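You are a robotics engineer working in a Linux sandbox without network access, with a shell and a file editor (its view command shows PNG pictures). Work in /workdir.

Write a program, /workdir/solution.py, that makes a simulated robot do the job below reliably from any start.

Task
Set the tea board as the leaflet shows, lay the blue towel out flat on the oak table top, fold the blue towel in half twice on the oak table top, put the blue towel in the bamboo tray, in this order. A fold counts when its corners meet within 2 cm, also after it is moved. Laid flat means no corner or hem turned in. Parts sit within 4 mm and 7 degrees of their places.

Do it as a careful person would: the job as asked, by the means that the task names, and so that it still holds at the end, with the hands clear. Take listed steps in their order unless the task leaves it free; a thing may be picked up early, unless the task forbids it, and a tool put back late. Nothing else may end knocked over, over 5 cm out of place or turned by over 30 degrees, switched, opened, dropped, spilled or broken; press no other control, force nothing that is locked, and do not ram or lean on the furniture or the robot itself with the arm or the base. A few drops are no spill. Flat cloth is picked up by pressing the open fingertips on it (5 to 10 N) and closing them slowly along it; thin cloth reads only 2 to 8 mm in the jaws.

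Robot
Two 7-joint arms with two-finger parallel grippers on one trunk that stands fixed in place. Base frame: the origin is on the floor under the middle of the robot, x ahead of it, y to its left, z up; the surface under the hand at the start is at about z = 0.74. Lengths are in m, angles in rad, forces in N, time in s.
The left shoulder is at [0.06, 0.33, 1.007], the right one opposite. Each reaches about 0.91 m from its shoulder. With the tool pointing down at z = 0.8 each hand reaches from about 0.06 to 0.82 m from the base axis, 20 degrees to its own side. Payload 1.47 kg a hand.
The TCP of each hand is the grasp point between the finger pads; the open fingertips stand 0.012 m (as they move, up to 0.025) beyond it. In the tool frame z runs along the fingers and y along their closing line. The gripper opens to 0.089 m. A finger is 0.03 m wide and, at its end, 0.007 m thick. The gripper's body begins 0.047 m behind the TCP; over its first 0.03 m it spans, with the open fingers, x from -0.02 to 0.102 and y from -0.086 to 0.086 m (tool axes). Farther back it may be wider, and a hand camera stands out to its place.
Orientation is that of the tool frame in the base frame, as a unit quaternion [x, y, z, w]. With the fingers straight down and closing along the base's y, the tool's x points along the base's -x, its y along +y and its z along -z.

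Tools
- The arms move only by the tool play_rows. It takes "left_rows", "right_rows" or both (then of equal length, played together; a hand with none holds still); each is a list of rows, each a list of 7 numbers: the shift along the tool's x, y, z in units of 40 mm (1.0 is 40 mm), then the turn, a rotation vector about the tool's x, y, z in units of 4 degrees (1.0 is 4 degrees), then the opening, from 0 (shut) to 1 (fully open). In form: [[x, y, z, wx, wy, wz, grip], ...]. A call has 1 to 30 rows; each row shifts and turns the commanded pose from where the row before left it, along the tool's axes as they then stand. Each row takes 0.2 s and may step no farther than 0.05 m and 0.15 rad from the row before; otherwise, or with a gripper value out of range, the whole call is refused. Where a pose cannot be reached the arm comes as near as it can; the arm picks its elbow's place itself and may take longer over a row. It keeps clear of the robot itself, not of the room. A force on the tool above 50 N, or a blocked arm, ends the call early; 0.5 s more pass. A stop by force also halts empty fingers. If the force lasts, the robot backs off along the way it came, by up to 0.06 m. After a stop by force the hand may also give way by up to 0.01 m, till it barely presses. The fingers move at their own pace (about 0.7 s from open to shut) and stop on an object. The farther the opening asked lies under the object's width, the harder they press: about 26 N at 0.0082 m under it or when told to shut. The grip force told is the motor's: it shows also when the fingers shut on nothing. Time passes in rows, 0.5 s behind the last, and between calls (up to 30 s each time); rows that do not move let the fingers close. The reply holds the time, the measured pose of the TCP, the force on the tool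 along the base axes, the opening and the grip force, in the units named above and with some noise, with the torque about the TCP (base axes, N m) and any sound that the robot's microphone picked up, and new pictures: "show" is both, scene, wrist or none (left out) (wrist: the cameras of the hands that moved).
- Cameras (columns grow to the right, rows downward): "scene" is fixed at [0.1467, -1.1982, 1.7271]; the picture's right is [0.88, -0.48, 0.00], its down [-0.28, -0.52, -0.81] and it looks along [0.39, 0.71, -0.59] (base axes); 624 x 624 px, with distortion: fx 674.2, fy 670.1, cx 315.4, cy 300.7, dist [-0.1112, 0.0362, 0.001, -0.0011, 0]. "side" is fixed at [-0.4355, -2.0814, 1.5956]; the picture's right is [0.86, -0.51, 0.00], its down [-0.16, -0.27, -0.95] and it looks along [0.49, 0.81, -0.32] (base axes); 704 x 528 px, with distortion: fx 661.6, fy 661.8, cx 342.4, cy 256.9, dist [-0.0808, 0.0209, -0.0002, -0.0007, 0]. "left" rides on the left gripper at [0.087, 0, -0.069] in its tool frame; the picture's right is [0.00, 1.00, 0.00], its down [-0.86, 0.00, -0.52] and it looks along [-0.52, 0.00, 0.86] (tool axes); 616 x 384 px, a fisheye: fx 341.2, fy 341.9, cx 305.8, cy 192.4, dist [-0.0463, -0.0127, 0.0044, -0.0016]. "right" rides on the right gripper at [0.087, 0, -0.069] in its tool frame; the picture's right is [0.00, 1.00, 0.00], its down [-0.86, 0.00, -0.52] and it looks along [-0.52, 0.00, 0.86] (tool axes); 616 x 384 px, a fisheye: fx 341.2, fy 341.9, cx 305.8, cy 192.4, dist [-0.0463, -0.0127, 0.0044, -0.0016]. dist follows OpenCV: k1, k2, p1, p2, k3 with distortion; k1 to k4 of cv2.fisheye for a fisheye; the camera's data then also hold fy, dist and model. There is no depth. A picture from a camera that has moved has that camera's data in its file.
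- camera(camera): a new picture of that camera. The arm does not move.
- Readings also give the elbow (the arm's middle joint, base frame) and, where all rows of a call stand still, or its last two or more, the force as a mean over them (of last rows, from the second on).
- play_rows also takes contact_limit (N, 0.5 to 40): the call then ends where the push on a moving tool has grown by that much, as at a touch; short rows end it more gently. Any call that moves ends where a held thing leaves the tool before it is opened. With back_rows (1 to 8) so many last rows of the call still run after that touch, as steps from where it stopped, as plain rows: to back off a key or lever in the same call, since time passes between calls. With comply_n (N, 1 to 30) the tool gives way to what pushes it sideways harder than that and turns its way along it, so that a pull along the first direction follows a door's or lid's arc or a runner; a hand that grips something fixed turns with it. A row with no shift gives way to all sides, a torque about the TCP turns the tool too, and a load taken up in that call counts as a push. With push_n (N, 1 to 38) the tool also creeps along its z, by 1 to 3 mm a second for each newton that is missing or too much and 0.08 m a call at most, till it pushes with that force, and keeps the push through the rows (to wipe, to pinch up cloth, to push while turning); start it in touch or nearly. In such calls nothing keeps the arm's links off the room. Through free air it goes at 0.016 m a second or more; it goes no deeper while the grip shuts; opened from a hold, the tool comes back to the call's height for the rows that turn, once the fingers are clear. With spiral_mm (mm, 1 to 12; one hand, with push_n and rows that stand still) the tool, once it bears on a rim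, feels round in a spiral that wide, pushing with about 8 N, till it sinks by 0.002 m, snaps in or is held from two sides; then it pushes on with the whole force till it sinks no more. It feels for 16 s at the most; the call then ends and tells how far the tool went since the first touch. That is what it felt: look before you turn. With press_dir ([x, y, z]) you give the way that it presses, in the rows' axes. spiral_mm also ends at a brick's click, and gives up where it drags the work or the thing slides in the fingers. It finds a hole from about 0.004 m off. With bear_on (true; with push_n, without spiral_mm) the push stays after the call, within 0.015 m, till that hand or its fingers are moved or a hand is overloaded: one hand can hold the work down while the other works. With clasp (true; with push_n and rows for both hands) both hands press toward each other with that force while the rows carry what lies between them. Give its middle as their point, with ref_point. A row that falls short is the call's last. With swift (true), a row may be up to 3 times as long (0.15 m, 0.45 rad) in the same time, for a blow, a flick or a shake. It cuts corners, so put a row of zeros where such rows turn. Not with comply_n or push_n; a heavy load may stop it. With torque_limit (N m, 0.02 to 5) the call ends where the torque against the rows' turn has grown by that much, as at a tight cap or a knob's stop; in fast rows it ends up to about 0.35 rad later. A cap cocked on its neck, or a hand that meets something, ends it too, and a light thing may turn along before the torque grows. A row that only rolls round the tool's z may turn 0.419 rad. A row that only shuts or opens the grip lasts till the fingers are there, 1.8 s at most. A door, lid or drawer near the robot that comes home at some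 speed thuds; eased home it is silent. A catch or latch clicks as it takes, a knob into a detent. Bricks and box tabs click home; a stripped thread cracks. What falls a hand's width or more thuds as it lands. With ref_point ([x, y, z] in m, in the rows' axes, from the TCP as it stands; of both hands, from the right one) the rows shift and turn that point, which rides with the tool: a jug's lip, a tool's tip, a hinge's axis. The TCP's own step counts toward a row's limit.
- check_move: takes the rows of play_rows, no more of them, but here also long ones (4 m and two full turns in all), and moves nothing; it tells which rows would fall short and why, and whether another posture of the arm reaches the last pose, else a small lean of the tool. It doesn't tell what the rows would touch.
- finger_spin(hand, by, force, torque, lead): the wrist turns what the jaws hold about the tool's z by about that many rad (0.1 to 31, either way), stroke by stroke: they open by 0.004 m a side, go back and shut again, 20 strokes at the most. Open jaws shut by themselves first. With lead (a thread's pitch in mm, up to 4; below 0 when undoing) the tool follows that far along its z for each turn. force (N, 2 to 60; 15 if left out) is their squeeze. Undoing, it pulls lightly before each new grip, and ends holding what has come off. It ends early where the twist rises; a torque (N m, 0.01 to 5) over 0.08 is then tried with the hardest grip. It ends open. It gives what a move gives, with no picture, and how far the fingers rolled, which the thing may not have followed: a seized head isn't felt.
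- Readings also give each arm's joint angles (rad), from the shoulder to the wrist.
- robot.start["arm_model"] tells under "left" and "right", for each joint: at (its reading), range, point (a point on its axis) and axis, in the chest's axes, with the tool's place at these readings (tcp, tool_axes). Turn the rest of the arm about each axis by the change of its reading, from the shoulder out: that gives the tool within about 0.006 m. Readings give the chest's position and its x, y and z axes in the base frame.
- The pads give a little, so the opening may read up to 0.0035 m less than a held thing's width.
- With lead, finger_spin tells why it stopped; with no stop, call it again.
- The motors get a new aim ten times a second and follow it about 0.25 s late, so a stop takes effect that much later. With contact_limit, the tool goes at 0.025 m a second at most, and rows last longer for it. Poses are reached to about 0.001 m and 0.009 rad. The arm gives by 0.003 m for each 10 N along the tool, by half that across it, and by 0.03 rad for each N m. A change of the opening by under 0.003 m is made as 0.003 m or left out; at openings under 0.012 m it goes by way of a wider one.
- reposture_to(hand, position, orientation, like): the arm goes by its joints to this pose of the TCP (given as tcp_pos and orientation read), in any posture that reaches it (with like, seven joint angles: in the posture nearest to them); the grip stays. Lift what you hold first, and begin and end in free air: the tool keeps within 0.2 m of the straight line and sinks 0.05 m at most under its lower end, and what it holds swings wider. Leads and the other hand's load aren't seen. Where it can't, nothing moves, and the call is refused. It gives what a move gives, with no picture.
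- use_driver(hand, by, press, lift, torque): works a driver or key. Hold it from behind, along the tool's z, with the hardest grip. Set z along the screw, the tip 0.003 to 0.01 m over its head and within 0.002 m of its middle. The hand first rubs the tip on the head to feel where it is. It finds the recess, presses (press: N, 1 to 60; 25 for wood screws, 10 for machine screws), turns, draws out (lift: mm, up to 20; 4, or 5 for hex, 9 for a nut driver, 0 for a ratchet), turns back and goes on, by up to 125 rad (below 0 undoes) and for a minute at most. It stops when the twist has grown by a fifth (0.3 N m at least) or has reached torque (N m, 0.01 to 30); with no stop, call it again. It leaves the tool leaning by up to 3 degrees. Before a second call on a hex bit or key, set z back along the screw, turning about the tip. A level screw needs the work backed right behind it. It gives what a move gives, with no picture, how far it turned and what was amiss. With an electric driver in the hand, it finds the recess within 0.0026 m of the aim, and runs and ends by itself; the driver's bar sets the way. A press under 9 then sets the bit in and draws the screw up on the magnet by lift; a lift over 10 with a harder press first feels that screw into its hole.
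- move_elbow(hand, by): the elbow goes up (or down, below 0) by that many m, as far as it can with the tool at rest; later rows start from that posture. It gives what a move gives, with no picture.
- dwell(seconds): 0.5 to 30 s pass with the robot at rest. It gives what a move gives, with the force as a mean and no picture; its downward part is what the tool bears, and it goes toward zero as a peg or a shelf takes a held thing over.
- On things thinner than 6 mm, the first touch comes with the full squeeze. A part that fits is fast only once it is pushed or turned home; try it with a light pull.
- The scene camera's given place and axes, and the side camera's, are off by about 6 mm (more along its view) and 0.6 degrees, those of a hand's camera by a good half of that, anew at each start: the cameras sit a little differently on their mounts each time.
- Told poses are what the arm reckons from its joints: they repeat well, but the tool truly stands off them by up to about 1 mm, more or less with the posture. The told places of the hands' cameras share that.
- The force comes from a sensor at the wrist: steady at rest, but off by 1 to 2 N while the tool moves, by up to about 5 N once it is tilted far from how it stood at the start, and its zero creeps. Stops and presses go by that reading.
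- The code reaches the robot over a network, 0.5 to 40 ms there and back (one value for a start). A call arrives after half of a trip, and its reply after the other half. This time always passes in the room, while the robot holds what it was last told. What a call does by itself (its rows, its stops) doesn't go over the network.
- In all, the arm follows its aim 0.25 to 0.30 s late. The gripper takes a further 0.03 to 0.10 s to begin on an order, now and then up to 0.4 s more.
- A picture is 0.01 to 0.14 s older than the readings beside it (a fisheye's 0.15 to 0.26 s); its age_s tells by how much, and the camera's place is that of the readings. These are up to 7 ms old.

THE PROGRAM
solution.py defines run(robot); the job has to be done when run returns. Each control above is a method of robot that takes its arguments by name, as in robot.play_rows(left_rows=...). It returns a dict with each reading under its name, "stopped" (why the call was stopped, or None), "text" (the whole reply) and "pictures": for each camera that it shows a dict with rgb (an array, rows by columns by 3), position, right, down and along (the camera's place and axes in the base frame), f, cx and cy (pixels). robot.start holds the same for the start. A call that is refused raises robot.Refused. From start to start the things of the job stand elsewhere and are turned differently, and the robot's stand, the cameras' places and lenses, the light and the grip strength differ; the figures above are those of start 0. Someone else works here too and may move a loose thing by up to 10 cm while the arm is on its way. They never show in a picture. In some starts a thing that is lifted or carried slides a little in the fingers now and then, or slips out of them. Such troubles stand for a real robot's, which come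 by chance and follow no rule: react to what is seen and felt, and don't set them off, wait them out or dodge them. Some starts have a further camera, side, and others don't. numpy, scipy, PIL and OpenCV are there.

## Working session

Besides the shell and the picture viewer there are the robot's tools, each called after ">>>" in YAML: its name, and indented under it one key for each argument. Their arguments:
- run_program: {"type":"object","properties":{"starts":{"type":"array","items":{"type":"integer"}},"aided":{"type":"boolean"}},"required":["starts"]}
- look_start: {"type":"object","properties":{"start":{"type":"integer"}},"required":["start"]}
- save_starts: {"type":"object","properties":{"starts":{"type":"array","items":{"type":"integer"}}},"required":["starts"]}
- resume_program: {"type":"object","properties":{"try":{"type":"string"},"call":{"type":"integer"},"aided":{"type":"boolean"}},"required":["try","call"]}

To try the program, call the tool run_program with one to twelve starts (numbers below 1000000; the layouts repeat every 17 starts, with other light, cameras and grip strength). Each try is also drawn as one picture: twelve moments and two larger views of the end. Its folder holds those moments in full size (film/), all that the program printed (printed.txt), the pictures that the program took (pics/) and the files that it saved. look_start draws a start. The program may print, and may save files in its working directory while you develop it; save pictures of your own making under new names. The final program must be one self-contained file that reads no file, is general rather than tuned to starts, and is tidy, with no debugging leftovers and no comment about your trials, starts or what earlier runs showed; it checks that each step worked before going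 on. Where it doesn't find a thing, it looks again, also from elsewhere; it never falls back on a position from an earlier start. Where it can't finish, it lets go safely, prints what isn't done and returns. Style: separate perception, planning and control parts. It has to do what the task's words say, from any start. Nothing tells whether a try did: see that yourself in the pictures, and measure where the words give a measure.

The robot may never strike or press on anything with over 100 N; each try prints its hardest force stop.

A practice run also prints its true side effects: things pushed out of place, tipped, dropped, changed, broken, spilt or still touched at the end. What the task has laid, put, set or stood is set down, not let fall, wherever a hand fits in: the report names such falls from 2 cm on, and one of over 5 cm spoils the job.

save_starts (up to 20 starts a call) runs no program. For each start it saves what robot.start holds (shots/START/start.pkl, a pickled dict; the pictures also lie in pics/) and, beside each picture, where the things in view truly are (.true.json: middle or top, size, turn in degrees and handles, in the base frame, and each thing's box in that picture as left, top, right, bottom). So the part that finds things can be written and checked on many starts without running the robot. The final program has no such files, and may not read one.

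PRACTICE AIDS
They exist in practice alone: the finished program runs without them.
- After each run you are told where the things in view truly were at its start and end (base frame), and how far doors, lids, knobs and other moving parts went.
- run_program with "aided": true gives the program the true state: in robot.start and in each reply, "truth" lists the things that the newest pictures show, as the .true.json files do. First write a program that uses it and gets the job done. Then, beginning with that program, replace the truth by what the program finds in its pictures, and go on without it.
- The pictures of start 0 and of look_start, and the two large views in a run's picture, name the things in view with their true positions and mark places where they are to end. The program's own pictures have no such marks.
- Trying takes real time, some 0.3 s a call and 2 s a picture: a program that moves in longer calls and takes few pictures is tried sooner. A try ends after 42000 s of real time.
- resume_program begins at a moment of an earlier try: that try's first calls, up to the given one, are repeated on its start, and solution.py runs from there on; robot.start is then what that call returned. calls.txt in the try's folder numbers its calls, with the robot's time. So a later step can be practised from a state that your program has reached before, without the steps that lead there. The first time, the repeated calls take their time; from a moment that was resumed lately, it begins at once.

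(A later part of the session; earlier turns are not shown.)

```bash
cd /workdir; wc -l parts/*.py; cat parts/44_cloth_plan.py
```

```text
    16 parts/00_head.py
    87 parts/10_geometry.py
    72 parts/20_view.py
   275 parts/22_tea_sight.py
    90 parts/24_table_sight.py
    61 parts/25_tray_sight.py
   190 parts/26_cloth_sight.py
   168 parts/40_plan.py
   502 parts/44_cloth_plan.py
   136 parts/50_control.py
    70 parts/60_station.py
   311 parts/70_tea.py
   175 parts/75_cloth_hands.py
   241 parts/80_towel.py
  2394 total

# ---------------------------------------------------------------- planning: handling the towel

TIP = finger_reach(0.0)
NEAREST = 0.22              # that a hand on the table should come to its shoulder


@dataclass
class Hold:
    """Where the open fingertips land: to either side of a point, along a way. With a tilt the
    hand leans, so that the finger behind bears too when it lands beside the cloth. With creep it
    moves on while it shuts, so that the finger ahead stays where it is and pins the cloth.
    thickness is the least and the most that the jaws read when they have what is meant."""
    point: np.ndarray
    way: float
    opening: float
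    tilt: float = 0.0
    push: float = 7.0
    creep: float = 0.0
    thickness: tuple = (0.0013, MAX_OPENING)

    def pose(self, yaw, z):
        pose = Pose(at(self.point, z), yaw, self.tilt * heading(self.way))
        return pose.shifted(-finger_reach(self.opening) * pose.axes[:, 2])


def edge_hold(point, inward, depth):
    """One finger lands on the table beside the outline, the other at some depth within it."""
    return Hold(point + (depth - 0.012) / 2 * heading(inward), inward, depth + 0.012, 0.03)


@dataclass
class Lay:
    """A place for cloth of some length, and the way along which the hands drag it there."""
    length: float
    middle: np.ndarray = field(default_factory=lambda: np.zeros(2))
    way: float = 0.0
    merit: float = 0.0

    HELD = 0.028            # of the length, in and beyond the jaws
    SLIDE = 0.075           # how far the lower hem is dragged
    ONWARD = 0.024          # how far the hands go on along the table afterward
    DESCENT = ((0.0, 0.028), (0.028, 0.0), (0.078, -0.012), (0.133, -0.032))    # way made, and the lower hem's height

    def track(self):
        """The way of the fingertips, or of the point between them, with heights over the table.
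        It sinks slowly while the lower hem touches down, so that this trails and isn't tucked under."""
        free, last = self.length - self.HELD, self.length / 2 - self.HELD
        stops = [(last - free - self.SLIDE + made, free + height) for made, height in self.DESCENT]
        return np.array([at(self.middle + ahead * heading(self.way), height)
                         for ahead, height in stops + [(last - 0.024, 0.05), (last, 0.014)]])

    def leans(self):
        return [np.zeros(2)] * len(self.track())

    def lowest(self, hand):
        """How high over the table a hand's fingertips have to stay."""
        return 0.0

    def across(self):
        """From the right hand to the left one."""
        side = left_of(heading(self.way))
        return side if side[1] > 0 else -side

    def ends(self, hand, hands, z):
        """Where one of the hands has its fingertips at first, and at the very last."""
        aside = self.across() * math.copysign(SIDE / 2 - 0.03, SHOULDER[hand][1]) * (len(hands) == 2)
        places = self.track()[[0, -1]]
        return at(places[:, :2] + [aside, aside + self.ONWARD * heading(self.way)], z + places[:, 2].clip(self.lowest(hand)))


@dataclass
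class Grasp:
    """Holds for one hand or both, the yaws to take them at, and how far the hands turn afterward."""
    holds: dict
    yaws: dict
    turn: float
    merit: float


class Surroundings:
    """The bare table that the towel may lie on, the things that the hands must keep clear of,
    and the places that a hand has failed to get to."""

    def __init__(self, table, board, tray, clutter, z, barred):
        self.z, self.barred, self.tray = z, barred, tray
        rim, outs = tray.rim(41)
        self.clutter = np.vstack([clutter] + [at(rim + side * 0.003 * outs, z + TRAY_RIM) for side in (-1, 1)])
        self.inland = table.inland()
        on_board = np.all(abs(turned(MAP_GRID - board.middle[:2], -board.yaw)) < BOARD_SIZE / 2, -1)
        free = table.surface() & (self.inland > 0.005) & ~on_board & (tray.beyond(MAP_GRID) > 0.003)
        self.room = (ndimage.distance_transform_edt(free) - ndimage.distance_transform_edt(~free) - 0.5) * MAP_STEP

    def room_at(self, points):
        """How far points are from anything but bare table."""
        return self.room[map_cells(points)]

    def inland_at(self, points):
        return self.inland[map_cells(points)]

    def is_barred(self, hand, hold):
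        """Whether the hand has failed to get there, or might pinch the tray's wall through the cloth."""
        swept = hold.point + np.linspace(-0.5, 0.5, 9)[:, None] * hold.opening * heading(hold.way)
        return (abs(self.tray.beyond(swept)).min() < 0.02
                or any(hand == other and norm(hold.point - place) < 0.02 for other, place in self.barred))


def tips_pose(place, yaw, lean):
    """The pose with the shut fingertips at a place."""
    pose = Pose(place, yaw, np.asarray(lean))
    return pose.shifted(-TIP * pose.axes[:, 2])


def fingertips_at(hand, place, yaw, lean=(0.0, 0.0)):
    """The same, leaning outward if the arm needs that."""
    outward = unit(place[:2] - SHOULDER[hand][:2])
    for angle in np.arange(0.0, 1.2, 0.05):
        pose = tips_pose(place, yaw, lean + outward * angle)
        if arm_stretch(hand, pose) < EASY_STRETCH + 0.03 * (place[2] < 0.8):
            break
    return pose


def closing_line(pose, way):
    """The level line that a hand's fingers close along, in the sense nearer to a way."""
    line = unit(at(pose.axes[:, 1], 0.0))
    return line * np.sign(line[:2] @ heading(way))


def hand_points(pose, opening):
    """Points all over a hand, as clutter for the other one."""
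    shares = np.array(list(itertools.product((0, 0.5, 1), (0, 1), (0, 0.5, 1))))
    local = np.vstack([low + shares * (high - low) for low, high in hand_boxes(opening)])
    return pose.p + np.vstack([local, local * [1, -1, 1]]) @ pose.axes.T


def arms_apart(places):
    """How far the right arm stays to the right of the left hand, and the left arm to the left of the right one."""
    gaps = []
    for hand, side in (("right", 1), ("left", -1)):
        arm, other = places[hand] - SHOULDER[hand][:2], places[OTHER[hand]] - SHOULDER[hand][:2]
        beyond = other @ unit(arm) > norm(arm)
        gaps.append(norm(other - arm) if beyond else side * other @ left_of(unit(arm)))
    return min(gaps)


def plan_lay(around, hands, lay, width, ways):
    """The lay at its best place and along the best of the ways; or None. With no width, the cloth
    hangs from a tip. It stays over the table all the while, in case it slips."""
    half, along = lay.length / 2, np.linspace(0, 1, 7)[:, None]
    edge = np.array([[half, 0], [half, width / 2], [-half, width / 2], [-half, 0]] if width else
                    [[half, 0], [half, 0.03], [-0.3 * half, 0.11], [-half, 0.02]])
    shape = np.vstack([a + along * (b - a) for a, b in zip(edge, edge[1:])])
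    shape = np.vstack([shape, shape * [1, -1], shape * [1, 0]])
    slid = shape[shape[:, 0] < -0.9 * half] - [lay.SLIDE, 0.0]
    middles = MAP_GRID[::2][around.room[::2] > 0.07]

    def merits(way):
        hung = middles[:, None] + turned(slid, way)
        room = np.hstack([around.room_at(middles[:, None] + turned(shape, way)), around.room_at(hung) + 0.03])
        merit = (-10 * np.mean(np.maximum(0.05 - room, 0) ** 2, 1) / 0.05 - 4 * np.maximum(0.008 - room.min(1), 0)
                 - np.maximum(0.05 - around.inland_at(hung).min(1), 0) - 0.02 * abs(math.sin(way)) * (len(hands) == 2))
        for hand in SHOULDER:
            merit -= 0.5 * (np.linalg.norm(middles - SHOULDER[hand][:2], axis=1) - 0.62).clip(0)
        for hand in hands:
            ends = replace(lay, way=way).ends(hand, hands, 0.0)
            for place, limit in zip(ends, (0.66 - 0.5 * (lay.length - SIDE), 0.67)):
                reach = np.linalg.norm(middles + place[:2] - SHOULDER[hand][:2], axis=1)
                merit -= np.maximum(reach - limit, NEAREST - reach).clip(0) + 0.02 * reach / len(hands)
        return merit

    def hands_fit(placed):
        return all(max(hand_room(fingertips_at(hand, placed.ends(hand, hands, around.z)[1], placed.way + side),
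                                 0.04, around.clutter) for side in (-math.pi / 2, math.pi / 2)) > 0.009 for hand in hands)

    table = np.array([merits(way) for way in ways])
    ranked = zip(*np.unravel_index(np.argsort(-table, axis=None)[:3000:6], table.shape))
    return next(filter(hands_fit, (replace(lay, middle=middles[j], way=ways[i], merit=table[i, j]) for i, j in ranked)), None)


def plan_grasp(holds, around, yaws_now, turn=0.0, lay=None):
    """The best yaws for holds, such that the hands still fit when they have turned by turn and
    stand at the end of the lay. The merit is the least room; None if there is none."""
    def options(hand):
        hold, found = holds[hand], []
        for yaw in wrap(hold.way + math.pi / 2, math.pi) + math.pi * np.arange(-3, 4):
            first = last = hold.pose(yaw, around.z)
            if lay:
                last = fingertips_at(hand, lay.ends(hand, holds, around.z)[1], yaw + turn, lay.leans()[-1])
            if wrist_allows(hand, first) and wrist_allows(hand, last) and not around.is_barred(hand, hold):
                room = min(3 * hand_room(first, hold.opening, around.clutter) - 0.009,
                           3 * hand_room(last, 0.03, around.clutter) - 0.009,
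                           FULL_STRETCH - arm_stretch(hand, first), norm(hold.point - SHOULDER[hand][:2]) - NEAREST + 0.02)
                found.append((first, last, room))
        return found

    best = None
    for choice in itertools.product(*map(options, holds)):
        room = min(0.03, *(room for _, _, room in choice))
        if len(choice) == 2:
            opening = max(hold.opening for hold in holds.values())
            room = min(room, *(hand_room(choice[0][k], opening, hand_points(choice[1][k], opening)) - 0.012 for k in (0, 1)))
        yaws = {hand: first.yaw for hand, (first, _, _) in zip(holds, choice)}
        merit = room - 0.0005 * sum(abs(yaws[hand] - yaws_now[hand]) for hand in holds)
        if room > 0 and (best is None or merit > best.merit):
            best = Grasp(holds, yaws, turn, merit)
    return best


# ---------------------------------------------------------------- planning: spreading the towel

def hold_at(cloth, index, depth):
    return edge_hold(cloth.outline[index], angle_of(cloth.inward[index]), depth)


def corner_holds(cloth, corner, side, depth):
    """Holds on one side of a corner (0 is the counterclockwise one), each with its worth."""
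    inward = angle_of(corner.sides[side]) + (math.pi / 2, -math.pi / 2)[side]
    for inset, worth in ((0.022, 1.0), (0.036, 0.7), (0.052, 0.4)):
        distances = np.linalg.norm(cloth.outline - corner.point - (inset + 0.4 * corner.missing) * corner.sides[side], axis=1)
        index = np.argmin(distances)
        if inset < 0.03 or (distances[index] < 0.005 and cloth.inward[index] @ heading(inward) > 0.92):
            yield edge_hold(cloth.outline[index], inward, depth), worth


def hold_pairs(cloth, depth):
    """Pairs of holds as (worth, hold, hold, whether both are at corners). Hung from the two ends
    of a hem the towel comes flat; from a corner and another place it shows that corner's neighbour."""
    def is_direct(first, last):
        way = cloth.stretch(first, last)
        return len(way) * cloth.PACE < 1.15 * norm(cloth.outline[way[0]] - cloth.outline[way[-1]]) + 0.02

    straight = np.exp(-(ndimage.maximum_filter1d(abs(cloth.bends(7)), 11, mode="wrap") / 0.7) ** 2)
    for a, b in itertools.permutations(cloth.corners, 2):
        apart, direct = norm(a.point - b.point), is_direct(a.index, b.index)
        if 0.14 < apart < SIDE + 0.02:
            worth = a.chance * b.chance * (1.0 if direct else 0.55) * min(1.0, 0.2 + 3 * apart)
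            for (first, x), (second, y) in itertools.product(corner_holds(cloth, a, 0, depth), corner_holds(cloth, b, 1, depth)):
                yield worth * x * y, first, second, direct and apart > SIDE - 0.04
    for corner, side in itertools.product(cloth.corners, (0, 1)):
        for index in range(0, len(cloth.outline), 6):
            ends = (corner.index, index) if side == 0 else (index, corner.index)
            way, apart = cloth.stretch(*ends), norm(cloth.outline[index] - corner.point)
            if 0.14 < apart < SIDE and len(way) < 0.55 * len(cloth.outline):
                on_hem = cloth.hem[way].mean() * cloth.hem[index] * is_direct(*ends)
                worth = (corner.chance * straight[index] * (0.08 + 0.14 * cloth.level[index] + 1.5 * apart * on_hem)
                         * min(1.0, 0.3 / (len(way) * cloth.PACE)))
                for first, x in corner_holds(cloth, corner, side, depth):
                    yield worth * x, first, hold_at(cloth, index, depth), False


def plan_two_hand_spread(cloth, around, yaws_now, depth, turn_over=False):
    """A grasp and a lay that drags the cloth after the hands, with the same face up unless it is to turn over; or None."""
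    lays, best, best_worth = {}, None, 0.015
    for worth, a, b, whole_hem in sorted(hold_pairs(cloth, depth), key=lambda pair: -pair[0])[:150]:
        for right, left in ((a, b), (b, a)):
            across = left.point - right.point
            if worth <= best_worth or unit(across)[1] < -0.35 or arms_apart({"left": left.point, "right": right.point}) < 0.115:
                continue
            way = 0.0 if ((cloth.middle - right.point) @ left_of(across) > 0) != turn_over else math.pi
            if (way, whole_hem) not in lays:
                lays[way, whole_hem] = plan_lay(around, list(SHOULDER), Lay(SIDE if whole_hem else SIDE + 0.04), SIDE,
                                                way + np.radians(np.arange(-20, 21, 5)))
            lay = lays[way, whole_hem]
            if lay is None:
                continue
            turn = wrap(angle_of(lay.across()) - angle_of(across))
            grasp = plan_grasp({"right": right, "left": left}, around, yaws_now, turn, lay)
            merit = grasp and worth * (0.85 + 5 * grasp.merit) * (1 - 0.1 * abs(turn)) * math.exp(2 * lay.merit)
            if grasp and merit > best_worth:
                best, best_worth = (grasp, lay), merit
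    return best


def plan_turn(hand, hold, facing, lay, around, yaws_now):
    """A grasp for one hand, which then turns what faces one way into the way of the lay; or None."""
    turn = wrap(lay.way - facing)
    grasps = [plan_grasp({hand: hold}, around, yaws_now, choice, lay) for choice in (turn, turn - math.copysign(2 * math.pi, turn))]
    return max(filter(None, grasps), key=lambda grasp: grasp.merit - 0.003 * abs(grasp.turn), default=None)


def best_plan(plans):
    return max((plan for plan in plans if plan[0]), default=None,
               key=lambda plan: plan[0].merit + plan[1].merit - 0.004 * abs(plan[0].turn))


def plan_tip_lay(around, hand):
    return plan_lay(around, [hand], Lay(1.3 * SIDE), 0.0, np.radians(np.arange(0, 360, 15)))


def plan_hanging(holds, around, yaws_now, middle):
    """A grasp for one hand at the worthiest hold that it can take, and a lay; or None."""
    lays = {hand: plan_tip_lay(around, hand) for hand in SHOULDER}
    for _, hold in sorted(holds, key=lambda entry: -entry[0]):
        plan = best_plan((plan_turn(hand, hold, angle_of(hold.point - middle), lay, around, yaws_now), lay)
                         for hand, lay in lays.items() if lay)
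        if plan:
            return plan
    return None


def plan_one_hand_spread(cloth, around, yaws_now, depth):
    """Like plan_two_hand_spread, for one hand: hung from one tip, all of the cloth comes loose."""
    holds = [(worth * (0.2 + corner.chance + max(0.0, corner.sides[0] @ corner.sides[1])), hold)
             for corner in cloth.corners for side in (0, 1) for hold, worth in corner_holds(cloth, corner, side, depth)]
    holds += [(0.1 * cloth.level[index], hold_at(cloth, index, depth)) for index in range(0, len(cloth.outline), 12)]
    return plan_hanging(holds, around, yaws_now, cloth.middle)


def plan_unfold(open_side, cloth, around, yaws_now, opening):
    """The same for a towel that lies in layers, which are thought to be loose toward open_side.
    A small pinch on top of them takes only the uppermost."""
    holds = [(unit(corner.point - cloth.middle) @ heading(open_side),
              Hold(corner.point + 0.042 * unit(corner.sides.sum(0)), angle_of(side), opening))
             for corner in cloth.corners for side in corner.sides]
    holds += [(-1.0, Hold(cloth.middle + 0.01 * way, angle_of(way), opening)) for way in spokes(6)]
    return plan_hanging(holds, around, yaws_now, cloth.middle)


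def corner_strokes(frame, leeway):
    """Strokes out along the diagonal at the corners that look short."""
    inwards = [unit(frame.corners.mean(0) - corner) for corner in frame.corners]
    return [Hold(corner + max(0.048, 2 * gap + 0.004) * inward, angle_of(inward), 0.08)
            for corner, inward, gap in zip(frame.corners, inwards, frame.gaps) if gap > leeway]


def hem_strokes(cloth, way, leeway):
    """Strokes across the hem that faces a way, where that looks short; the shortest place first."""
    found = []
    for share in np.linspace(0.15, 0.85, 8):
        near, far = cloth.frame.between(cloth.frame.facing(way), share)
        line = near + np.linspace(-0.015, 0.03, 46)[:, None] * unit(far - near)
        point = line[np.argmax(cloth.at(cloth.mask * 1.0, line) > 0.5)]
        found.append((SIDE - norm(far - point) - 0.004 * abs(share - 0.5), Hold(point, angle_of(far - near), 0.05)))
    return [stroke for short, stroke in sorted(found, key=lambda entry: -entry[0]) if short > leeway]


def plan_stroke(stroke, around, yaws_now):
    grasps = [plan_grasp({hand: stroke}, around, yaws_now) for hand in SHOULDER]
    return max(filter(None, grasps), default=None,
               key=lambda grasp: grasp.merit - 0.05 * norm(stroke.point - SHOULDER[next(iter(grasp.holds))][:2]))


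# ---------------------------------------------------------------- planning: folding and stowing
# For the first fold the towel's middle line is pinched up, so that the halves hang side by side. They are
# laid down with one end on the tray's rim, where a finger gets under both layers to turn that end over.

@dataclass
class Wall:
    """A place on a side of the tray: its outer foot, and a way from there into the tray."""
    foot: np.ndarray
    way: float

    def places(self, *stops):
        """Places by how far they are past the wall and over the table."""
        return np.array([at(self.foot + past * heading(self.way), height) for past, height in stops])


def tray_walls(tray):
    return [Wall(tray.middle - (TRAY_HALF + 0.0025) * heading(way), way) for way in tray.yaw + np.arange(4) * math.pi / 2]


def wall_toward(tray, place):
    return max(tray_walls(tray), key=lambda wall: heading(wall.way) @ (tray.middle - place))


@dataclass
class FoldLay(Lay):
    """The lay of the first fold, along a wall. The fingers point back along the cloth at its end,
    and all the way if the arms would be cramped otherwise."""
    wall: Wall = None
    first_lean: float = 0.0

    OVER = 0.024            # how far the towel's end lies past the wall
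    ONWARD = 0.0
    DESCENT = ((0.0, 0.045), (0.02, 0.022), (0.055, 0.009), (0.085, 0.0), (0.12, -0.013), (0.147, -0.034))
    LEANS = (0.0, 0.0, 0.0, 0.0, 0.0, 0.12, 0.42, 0.6)

    def leans(self):
        return [-max(lean, self.first_lean) * heading(self.way) for lean in self.LEANS]

    def rim_hand(self):
        return "left" if self.across() @ heading(self.wall.way) > 0 else "right"

    def lowest(self, hand):
        return (TRAY_RIM + 0.017) * (hand == self.rim_hand())


@dataclass
class Flip(Wall):
    """The second fold. The once folded towel lies along the way, from far before the wall to over past it."""
    far: float
    over: float
    sway: tuple = (0.0, 0.0)
    yaw: float = 0.0
    last_lean: float = 0.7

    LEAN, OPENING = 0.7, 0.06           # of the hand as it scoops
    INSET, SWAY = 0.048, 0.0            # of the hand from the open edge
    OVERSHOOT = 0.011                   # the upper half falls short by some of this when it is let go, and when it is moved

    def scoop_poses(self, z):
        """The hand's way down into the tray, under the towel's end and up with it; and its pose once it has shut."""
        def pose(tip, opening):
            leaning = Pose(tip + z * UP, self.yaw, -self.LEAN * heading(self.way))
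            across = at(-heading(self.way) * math.cos(self.LEAN), math.sin(self.LEAN))
            return leaning.shifted(opening / 2 * across - finger_reach(opening) * leaning.axes[:, 2])

        tips = self.places((self.over + 0.042, 0.07), (self.over + 0.029, 0.022), (self.over + 0.027, 0.0105),
                           (0.021, 0.0105), (0.012, 0.019), (0.005, 0.029))
        return [pose(tip, self.OPENING) for tip in tips], pose(tips[-1], 0.004)

    def arc(self):
        """The fingertips' way over to the far end, and the hand's leans on it."""
        end = self.over - 0.005 - self.far - self.OVERSHOOT
        stops = ((0.234, 0.065), (0.197, 0.1), (0.145, 0.115), (0.088, 0.105), (0.036, 0.07), (0.007, 0.04), (0.0, 0.025))
        leans = [-0.55, -0.25] + [share * self.last_lean for share in (0.15, 0.65, 0.93, 1.0, 1.0)]
        places = self.places(*[(end + short, height) for short, height in stops])
        return places + at(np.outer((0, 0, 0, 0.5, 1, 1, 0), self.sway), 0.0), [lean * heading(self.way) for lean in leans]

    def fitted(self, hand, around):
        """With the yaw and the greatest last lean that leave the hand room and the arm reach; and the least of those."""
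        def room(flip):
            (way, leans), first = flip.arc(), flip.scoop_poses(around.z)[0][0]
            poses = [first] + [tips_pose(place + around.z * UP, flip.yaw, lean) for place, lean in zip(way, leans)]
            away = poses[-1].shifted(at(-0.03 * heading(self.way), 0.018))
            if not all(wrist_allows(hand, pose) for pose in poses):
                return -1.0
            return min(hand_room(away, 0.03, around.clutter), *(FULL_STRETCH - arm_stretch(hand, pose) for pose in poses))

        flips = [replace(self, yaw=yaw, last_lean=lean) for lean in (0.7, 0.6, 0.5, 0.4, 0.25)
                 for yaw in wrap(self.way + math.pi / 2, math.pi) + math.pi * np.arange(-2, 3)]
        best = max(flips, key=lambda flip: min(room(flip), 0.008) + 0.002 * flip.last_lean)
        return best, room(best)


def plan_fold_lay(around):
    """The best lay for the first fold that leads away from the robot."""
    def rated(wall, way, shift):
        foot = wall.foot + shift * heading(way)
        lay = FoldLay(SIDE / 2, foot + (FoldLay.OVER - SIDE / 2) * heading(wall.way), way, wall=wall)
        lying = foot + turned(plane_grid((FoldLay.OVER - SIDE, -SIDE / 4), (-0.03, SIDE / 4 + 0.001), SIDE / 12), wall.way)
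        first, last = np.transpose([[norm((end - SHOULDER[hand])[:2]) for end in lay.ends(hand, SHOULDER, 0.0)] for hand in SHOULDER])
        flip, room = Flip(foot - (SIDE / 4 - Flip.INSET) * heading(way), wall.way,
                          SIDE - FoldLay.OVER, FoldLay.OVER).fitted(lay.rim_hand(), around)
        lacks = (around.room_at(lying).min() - 0.012, around.room_at(lying - lay.SLIDE * heading(way)).min() + 0.01,
                 room - 0.008, 0.7 - last.max(), 0.2 * (first.min() - 0.18))
        return replace(lay, merit=4 * np.minimum(lacks, 0).sum() + 0.04 * flip.last_lean - 0.2 * abs(shift - 0.025),
                       first_lean=float(np.clip((NEAREST + 0.02 - first.min()) / 0.25, 0.0, 0.4)))

    return max((rated(wall, wall.way + side, shift) for wall in tray_walls(around.tray) for side in (-math.pi / 2, math.pi / 2)
                for shift in np.arange(-0.005, 0.046, 0.01) if math.cos(wall.way + side) > 0.6), key=lambda lay: lay.merit)


def plan_first_fold(cloth, around, yaws_now):
    """A grasp on both ends of a middle line of the flat towel, and a lay; or None."""
    lay, plans = plan_fold_lay(around), []
    for edge in (0, 1):
        lines = [cloth.frame.between(edge, share) for share in (0.085, 0.915)]
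        right, left = sorted((Hold(cloth.halfway(a, b), angle_of(b - a), 0.044, thickness=(0.0013, 0.0085))
                              for a, b in lines), key=lambda hold: hold.point[1])
        if arms_apart({"left": left.point, "right": right.point}) > 0.13:
            turn = wrap(angle_of(lay.across()) - angle_of(left.point - right.point))
            plans.append((plan_grasp({"right": right, "left": left}, around, yaws_now, turn, lay), lay))
    return best_plan(plans)


def plan_second_fold(cloth, hand, open_side, around):
    """The flip for a once folded towel; None unless one end of it lies a little way past a wall.
    The hand takes that end near the open side, where the layers would droop apart."""
    wall = wall_toward(around.tray, cloth.middle)
    share = 0.5 + math.copysign(0.5 - 2 * Flip.INSET / SIDE, math.sin(open_side - wall.way))
    near, far = cloth.frame.between(cloth.frame.facing(wall.way), share)
    near = cloth.view.slide_to(at(near, around.z + 0.004), around.z + TRAY_RIM + 0.005)[:2]
    way = angle_of(near - far)
    over = (near - wall.foot) @ heading(wall.way) / max(math.cos(way - wall.way), 0.1)
    foot = near - over * heading(way)
    if not (0.009 < over < 0.05 and norm(foot - wall.foot) < 0.07 and abs(wrap(way - wall.way)) < 0.3):
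        return None
    flip, room = Flip(foot, way, norm(foot - far), over, Flip.SWAY * heading(open_side)).fitted(hand, around)
    return flip if room > 0 else None


class TrayLay(Lay):
    """The lay that draws the folded towel over a wall, into the middle of the tray."""
    ONWARD = 0.0

    def track(self):
        last = self.length / 2 - self.HELD
        stops = ((-TRAY_HALF - 0.038, 0.04), (-TRAY_HALF + 0.018, 0.042), (last - 0.035, 0.034), (last, TRAY_FLOOR + 0.008))
        return Wall(self.middle, self.way).places(*stops)


def plan_stowing(cloth, hand, fold, around, yaws_now):
    """A grasp on the towel's second fold, which faces a way, and a lay; or None.
    One finger pins all four layers while the other pushes the fold up against it."""
    nose, tail = cloth.frame.between(cloth.frame.facing(fold), 0.5)
    hold = Hold(nose + 0.0175 * unit(tail - nose), angle_of(tail - nose), 0.049,
                tilt=0.086, push=14.0, creep=0.0185, thickness=(0.0045, 0.02))
    lay = TrayLay(SIDE / 2, around.tray.middle, wall_toward(around.tray, cloth.middle).way)
    grasp = plan_grasp({hand: hold}, around, yaws_now, wrap(lay.way - angle_of(nose - tail)), lay)
    return grasp and (grasp, lay)
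```

```bash
cd /workdir; cat parts/75_cloth_hands.py
```

```text
# ---------------------------------------------------------------- control: hands on the towel

class ClothHands:
    """Pinches the towel with one hand or two, moves it by the fingertips and lets go of it."""

    EMPTY = 0.0007          # jaws that close to less than this hold nothing
    TWO_LAYERS = 0.0022
    ASIDE = 0.22            # how far outward a hand waits that has nothing to do

    def __init__(self, station):
        self.station, self.arms, self.z = station, station.arms, station.z
        self.hands = []

    def tips(self, hand):
        pose = self.arms.pose(hand)
        return pose.p + TIP * pose.axes[:, 2]

    def middle(self):
        return np.mean([self.tips(hand) for hand in self.hands], axis=0)

    def yaws(self):
        return {hand: self.arms.pose(hand).yaw for hand in SHOULDER}

    def holding(self):
        return [hand for hand in self.hands if self.arms.opening(hand) > self.EMPTY]

    def approach(self, grasp, shut=False):
        """Brings the hands over their holds; a hand that has none gets out of the way."""
        poses = {hand: hold.pose(grasp.yaws[hand], self.z).shifted(0.07 * UP) for hand, hold in grasp.holds.items()}
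        openings = {hand: 0.0 if shut else hold.opening for hand, hold in grasp.holds.items()}
        if len(poses) == 1:
            other = OTHER[next(iter(poses))]
            return self.station.travel({**poses, other: self.station.home(other, self.ASIDE)}, openings, rest=1, ceiling=0.15)
        across = poses["left"].p - poses["right"].p
        more = unit(across) * max(0.0, 0.26 - norm(across)) / 2 + 0.055 * UP
        wide = {"left": poses["left"].shifted(more), "right": poses["right"].shifted(more * [-1, -1, 1])}
        return self.station.travel(wide, openings, ceiling=0.15) and \
            self.arms.move({hand: [within_reach(hand, pose)] for hand, pose in poses.items()}, speed=0.15, rest=1)

    def touch_down(self, poses):
        """Lowers the hands to poses in which the fingertips would be on the table; False if something is in the way."""
        self.hands = list(poses)
        if not self.arms.move({hand: [pose.shifted(0.028 * UP)] for hand, pose in poses.items()}, speed=0.12):
            return False
        self.arms.move({hand: [pose.shifted(0.004 * UP)] for hand, pose in poses.items()}, speed=0.025, contact_limit=8)
        return all(self.arms.pose(hand).p[2] < pose.p[2] + 0.018 for hand, pose in poses.items())

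    def pinch(self, grasp):
        """Presses the open fingertips down and shuts them slowly; True if every hand has what it should."""
        if not self.touch_down({hand: hold.pose(grasp.yaws[hand], self.z) for hand, hold in grasp.holds.items()}):
            return False
        hold = max(grasp.holds.values(), key=lambda hold: hold.opening)
        rows = round(hold.opening / 0.0068 + hold.creep / 0.006)
        self.arms.jaws(dict.fromkeys(self.hands, 0.0), rows=rows, before=6, after=1, push_n=hold.push,
                       shifts={hand: at(each.creep * heading(each.way), 0.0) for hand, each in grasp.holds.items()})
        self.seen("pressed")
        if hold.push > 7:
            self.arms.jaws(dict.fromkeys(self.hands, 0.0), rows=3, after=1, shifts=dict.fromkeys(self.hands, 0.0004 * hold.push * UP))
        least, most = hold.thickness
        return all(least < self.arms.opening(hand) < most and self.tips(hand)[2] < self.z + 0.018 for hand in self.hands)

    def scoop(self, hand, flip):
        """Slips the lower finger under the end that rests on a wall, and shuts the upper one on it."""
        self.hands = [hand]
        poses, shut = flip.scoop_poses(self.z)
        return (self.arms.go(hand, poses[1], speed=0.08) and self.arms.go(hand, *poses[2:], speed=0.025, contact_limit=6)
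                and self.arms.jaws({hand: 0.0}, rows=7, after=2, shifts={hand: shut.p - poses[-1].p})
                and self.arms.opening(hand) > self.TWO_LAYERS)

    def smooth(self, grasp):
        """Presses the shut fingertips on the cloth and opens them, which draws out a crease."""
        (hand, hold), = grasp.holds.items()
        if self.touch_down({hand: replace(hold, opening=0.0).pose(grasp.yaws[hand], self.z)}):
            self.arms.jaws({hand: hold.opening}, rows=round(hold.opening / 0.008), before=3, after=1, push_n=5)
        self.lift_off()

    def carry(self, way, turns=None, leans=None, slack=0.0, speed=0.2, lowest=lambda hand: 0.0, **options):
        """Takes the point between the fingertips along a way; turns and leans, if given, are the
        hands' at each stop. True if it got there with the cloth in all hands."""
        paths, way = {}, np.array(way)
        for hand in self.hands:
            offset, yaw = (self.tips(hand) - self.middle())[:2], self.arms.pose(hand).yaw
            places = at(way, way[:, 2].clip(self.z + lowest(hand)))
            paths[hand] = [fingertips_at(hand, place + at(turned(offset - slack / 2 * unit(offset), turn), 0.0), yaw + turn, lean)
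                           for place, turn, lean in zip(places, turns or [0.0] * len(way), leans or [(0, 0)] * len(way))]
        return self.arms.move(paths, speed=speed, **options) and self.holding() == self.hands

    def stretch(self, most):
        """Draws the hands apart until the cloth is taut."""
        apart = norm(self.tips("left") - self.tips("right"))
        if apart < most - 0.004:
            self.carry([self.middle()], slack=apart - most, speed=0.014, contact_limit=2.5)

    def hang(self, lay, turn, speed):
        """Lifts the cloth and turns it on the way to the start of the lay."""
        start, first = self.middle(), lay.track()[0] + self.z * UP
        high = at(lay.middle if lay.length > 0.75 * SIDE else start, first[2])
        rise = [start + 0.04 * UP, at((2 * start + high) / 3, self.z + 0.62 * (high[2] - self.z)), high]
        shares = (0.25, 0.5, 0.75, 1.0)
        return self.carry(rise + [high + share * (first - high) for share in shares],
                          [0, 0, 0] + [share * turn for share in shares], [(0, 0)] * 3 + [share * lay.leans()[0] for share in shares],
                          slack=0.003, speed=speed, rest=2)

    def lay_down(self, lay, speed):
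        return self.carry(lay.track() + self.z * UP, leans=lay.leans(), slack=0.004, speed=speed, lowest=lay.lowest, rest=1)

    def tip_over(self, way):
        """Lets go of an edge that was dragged along a way, and flattens it where it was held."""
        if not self.carry([at(self.middle()[:2] + 0.005 * heading(way), self.z + 0.006)], speed=0.03):
            return False
        poses = {hand: self.arms.pose(hand).shifted((self.z - self.tips(hand)[2]) * UP) for hand in self.hands}
        self.arms.jaws(dict.fromkeys(self.hands, 0.03), rows=2)
        self.across(poses, way, (0.0, 0.028), (0.018, 0.028), speed=0.1)
        self.across(poses, way, (0.018, 0.028), openings=dict.fromkeys(self.hands, 0.0), rest=1)
        self.seen("released")
        if self.holding():
            return False
        self.flatten(poses, way)
        return True

    def smooth_hem(self, grasp):
        (hand, hold), = grasp.holds.items()
        poses, self.hands = {hand: fingertips_at(hand, at(hold.point, self.z), grasp.yaws[hand])}, [hand]
        self.across(poses, hold.way + math.pi, (0.018, 0.028), speed=0.1)
        self.flatten(poses, hold.way + math.pi)

    def flatten(self, poses, way):
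        """An edge that was pinched stands curled, and would be tucked under if pressed as it is.
        So the shut fingertips tip it inward first, and then draw it flat along a way."""
        self.across(poses, way, (0.017, 0.021), (-0.01, 0.006), speed=0.035, rest=1)
        self.arms.jaws(dict.fromkeys(self.hands, 0.0), rows=4, before=3, push_n=4,
                       shifts={hand: 0.022 * closing_line(pose, way) for hand, pose in poses.items()})
        self.lift_off()
        self.seen("flat")

    def across(self, poses, way, *stops, **options):
        """Moves the hands across an edge, through stops that lie out from the poses and over them."""
        self.arms.move({hand: [pose.shifted(out * closing_line(pose, way) + height * UP) for out, height in stops]
                        for hand, pose in poses.items()}, **options)

    def seen(self, tag):
        pass

    def lift_off(self):
        self.arms.move({hand: [self.arms.pose(hand).shifted(0.06 * UP)] for hand in self.hands}, speed=0.1)

    def turn_over(self, flip):
        poses = [tips_pose(place + self.z * UP, flip.yaw, lean) for place, lean in zip(*flip.arc())]
        return self.arms.go(self.hands[0], *poses, speed=0.1, rest=1) and self.holding() == self.hands

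    def draw(self, lay, turn):
        """Draws the held towel along a lay without lifting all of it, and turns it on the first stretch."""
        first, way = at(self.middle()[:2] + 0.016 * heading(lay.way - turn), 0.012), lay.track()
        return self.carry(np.vstack([first, way]) + self.z * UP, [0.0] + [turn] * len(way), speed=0.08, rest=1)

    def set_down(self, place):
        """Brings held cloth down on the table as it comes, as near to a place as the arms allow."""
        for share in (1.0, 0.5, 0.0):
            here = self.middle()
            over = here + share * (at(place, min(here[2], self.z + 0.22)) - here)
            if here[2] > self.z + 0.035 and self.holding():
                self.hands = self.holding()
                self.carry([over, at(over, self.z + 0.025)], speed=0.12)

    def let_go(self, way=None):
        """Opens the jaws and lifts them, drawing them off the cloth along a way."""
        away = np.zeros(2) if way is None else heading(way)
        self.arms.jaws(dict.fromkeys(self.hands, 0.05 if way is None else 0.03), rows=2)
        poses = {hand: self.arms.pose(hand) for hand in self.hands}
        self.arms.move({hand: [fingertips_at(hand, self.tips(hand) + by, pose.yaw, pose.lean)
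                               for by in (at(0.03 * away, 0.018), at(0.035 * away, 0.07))]
                        for hand, pose in poses.items()}, speed=0.1)
        self.hands = []
```

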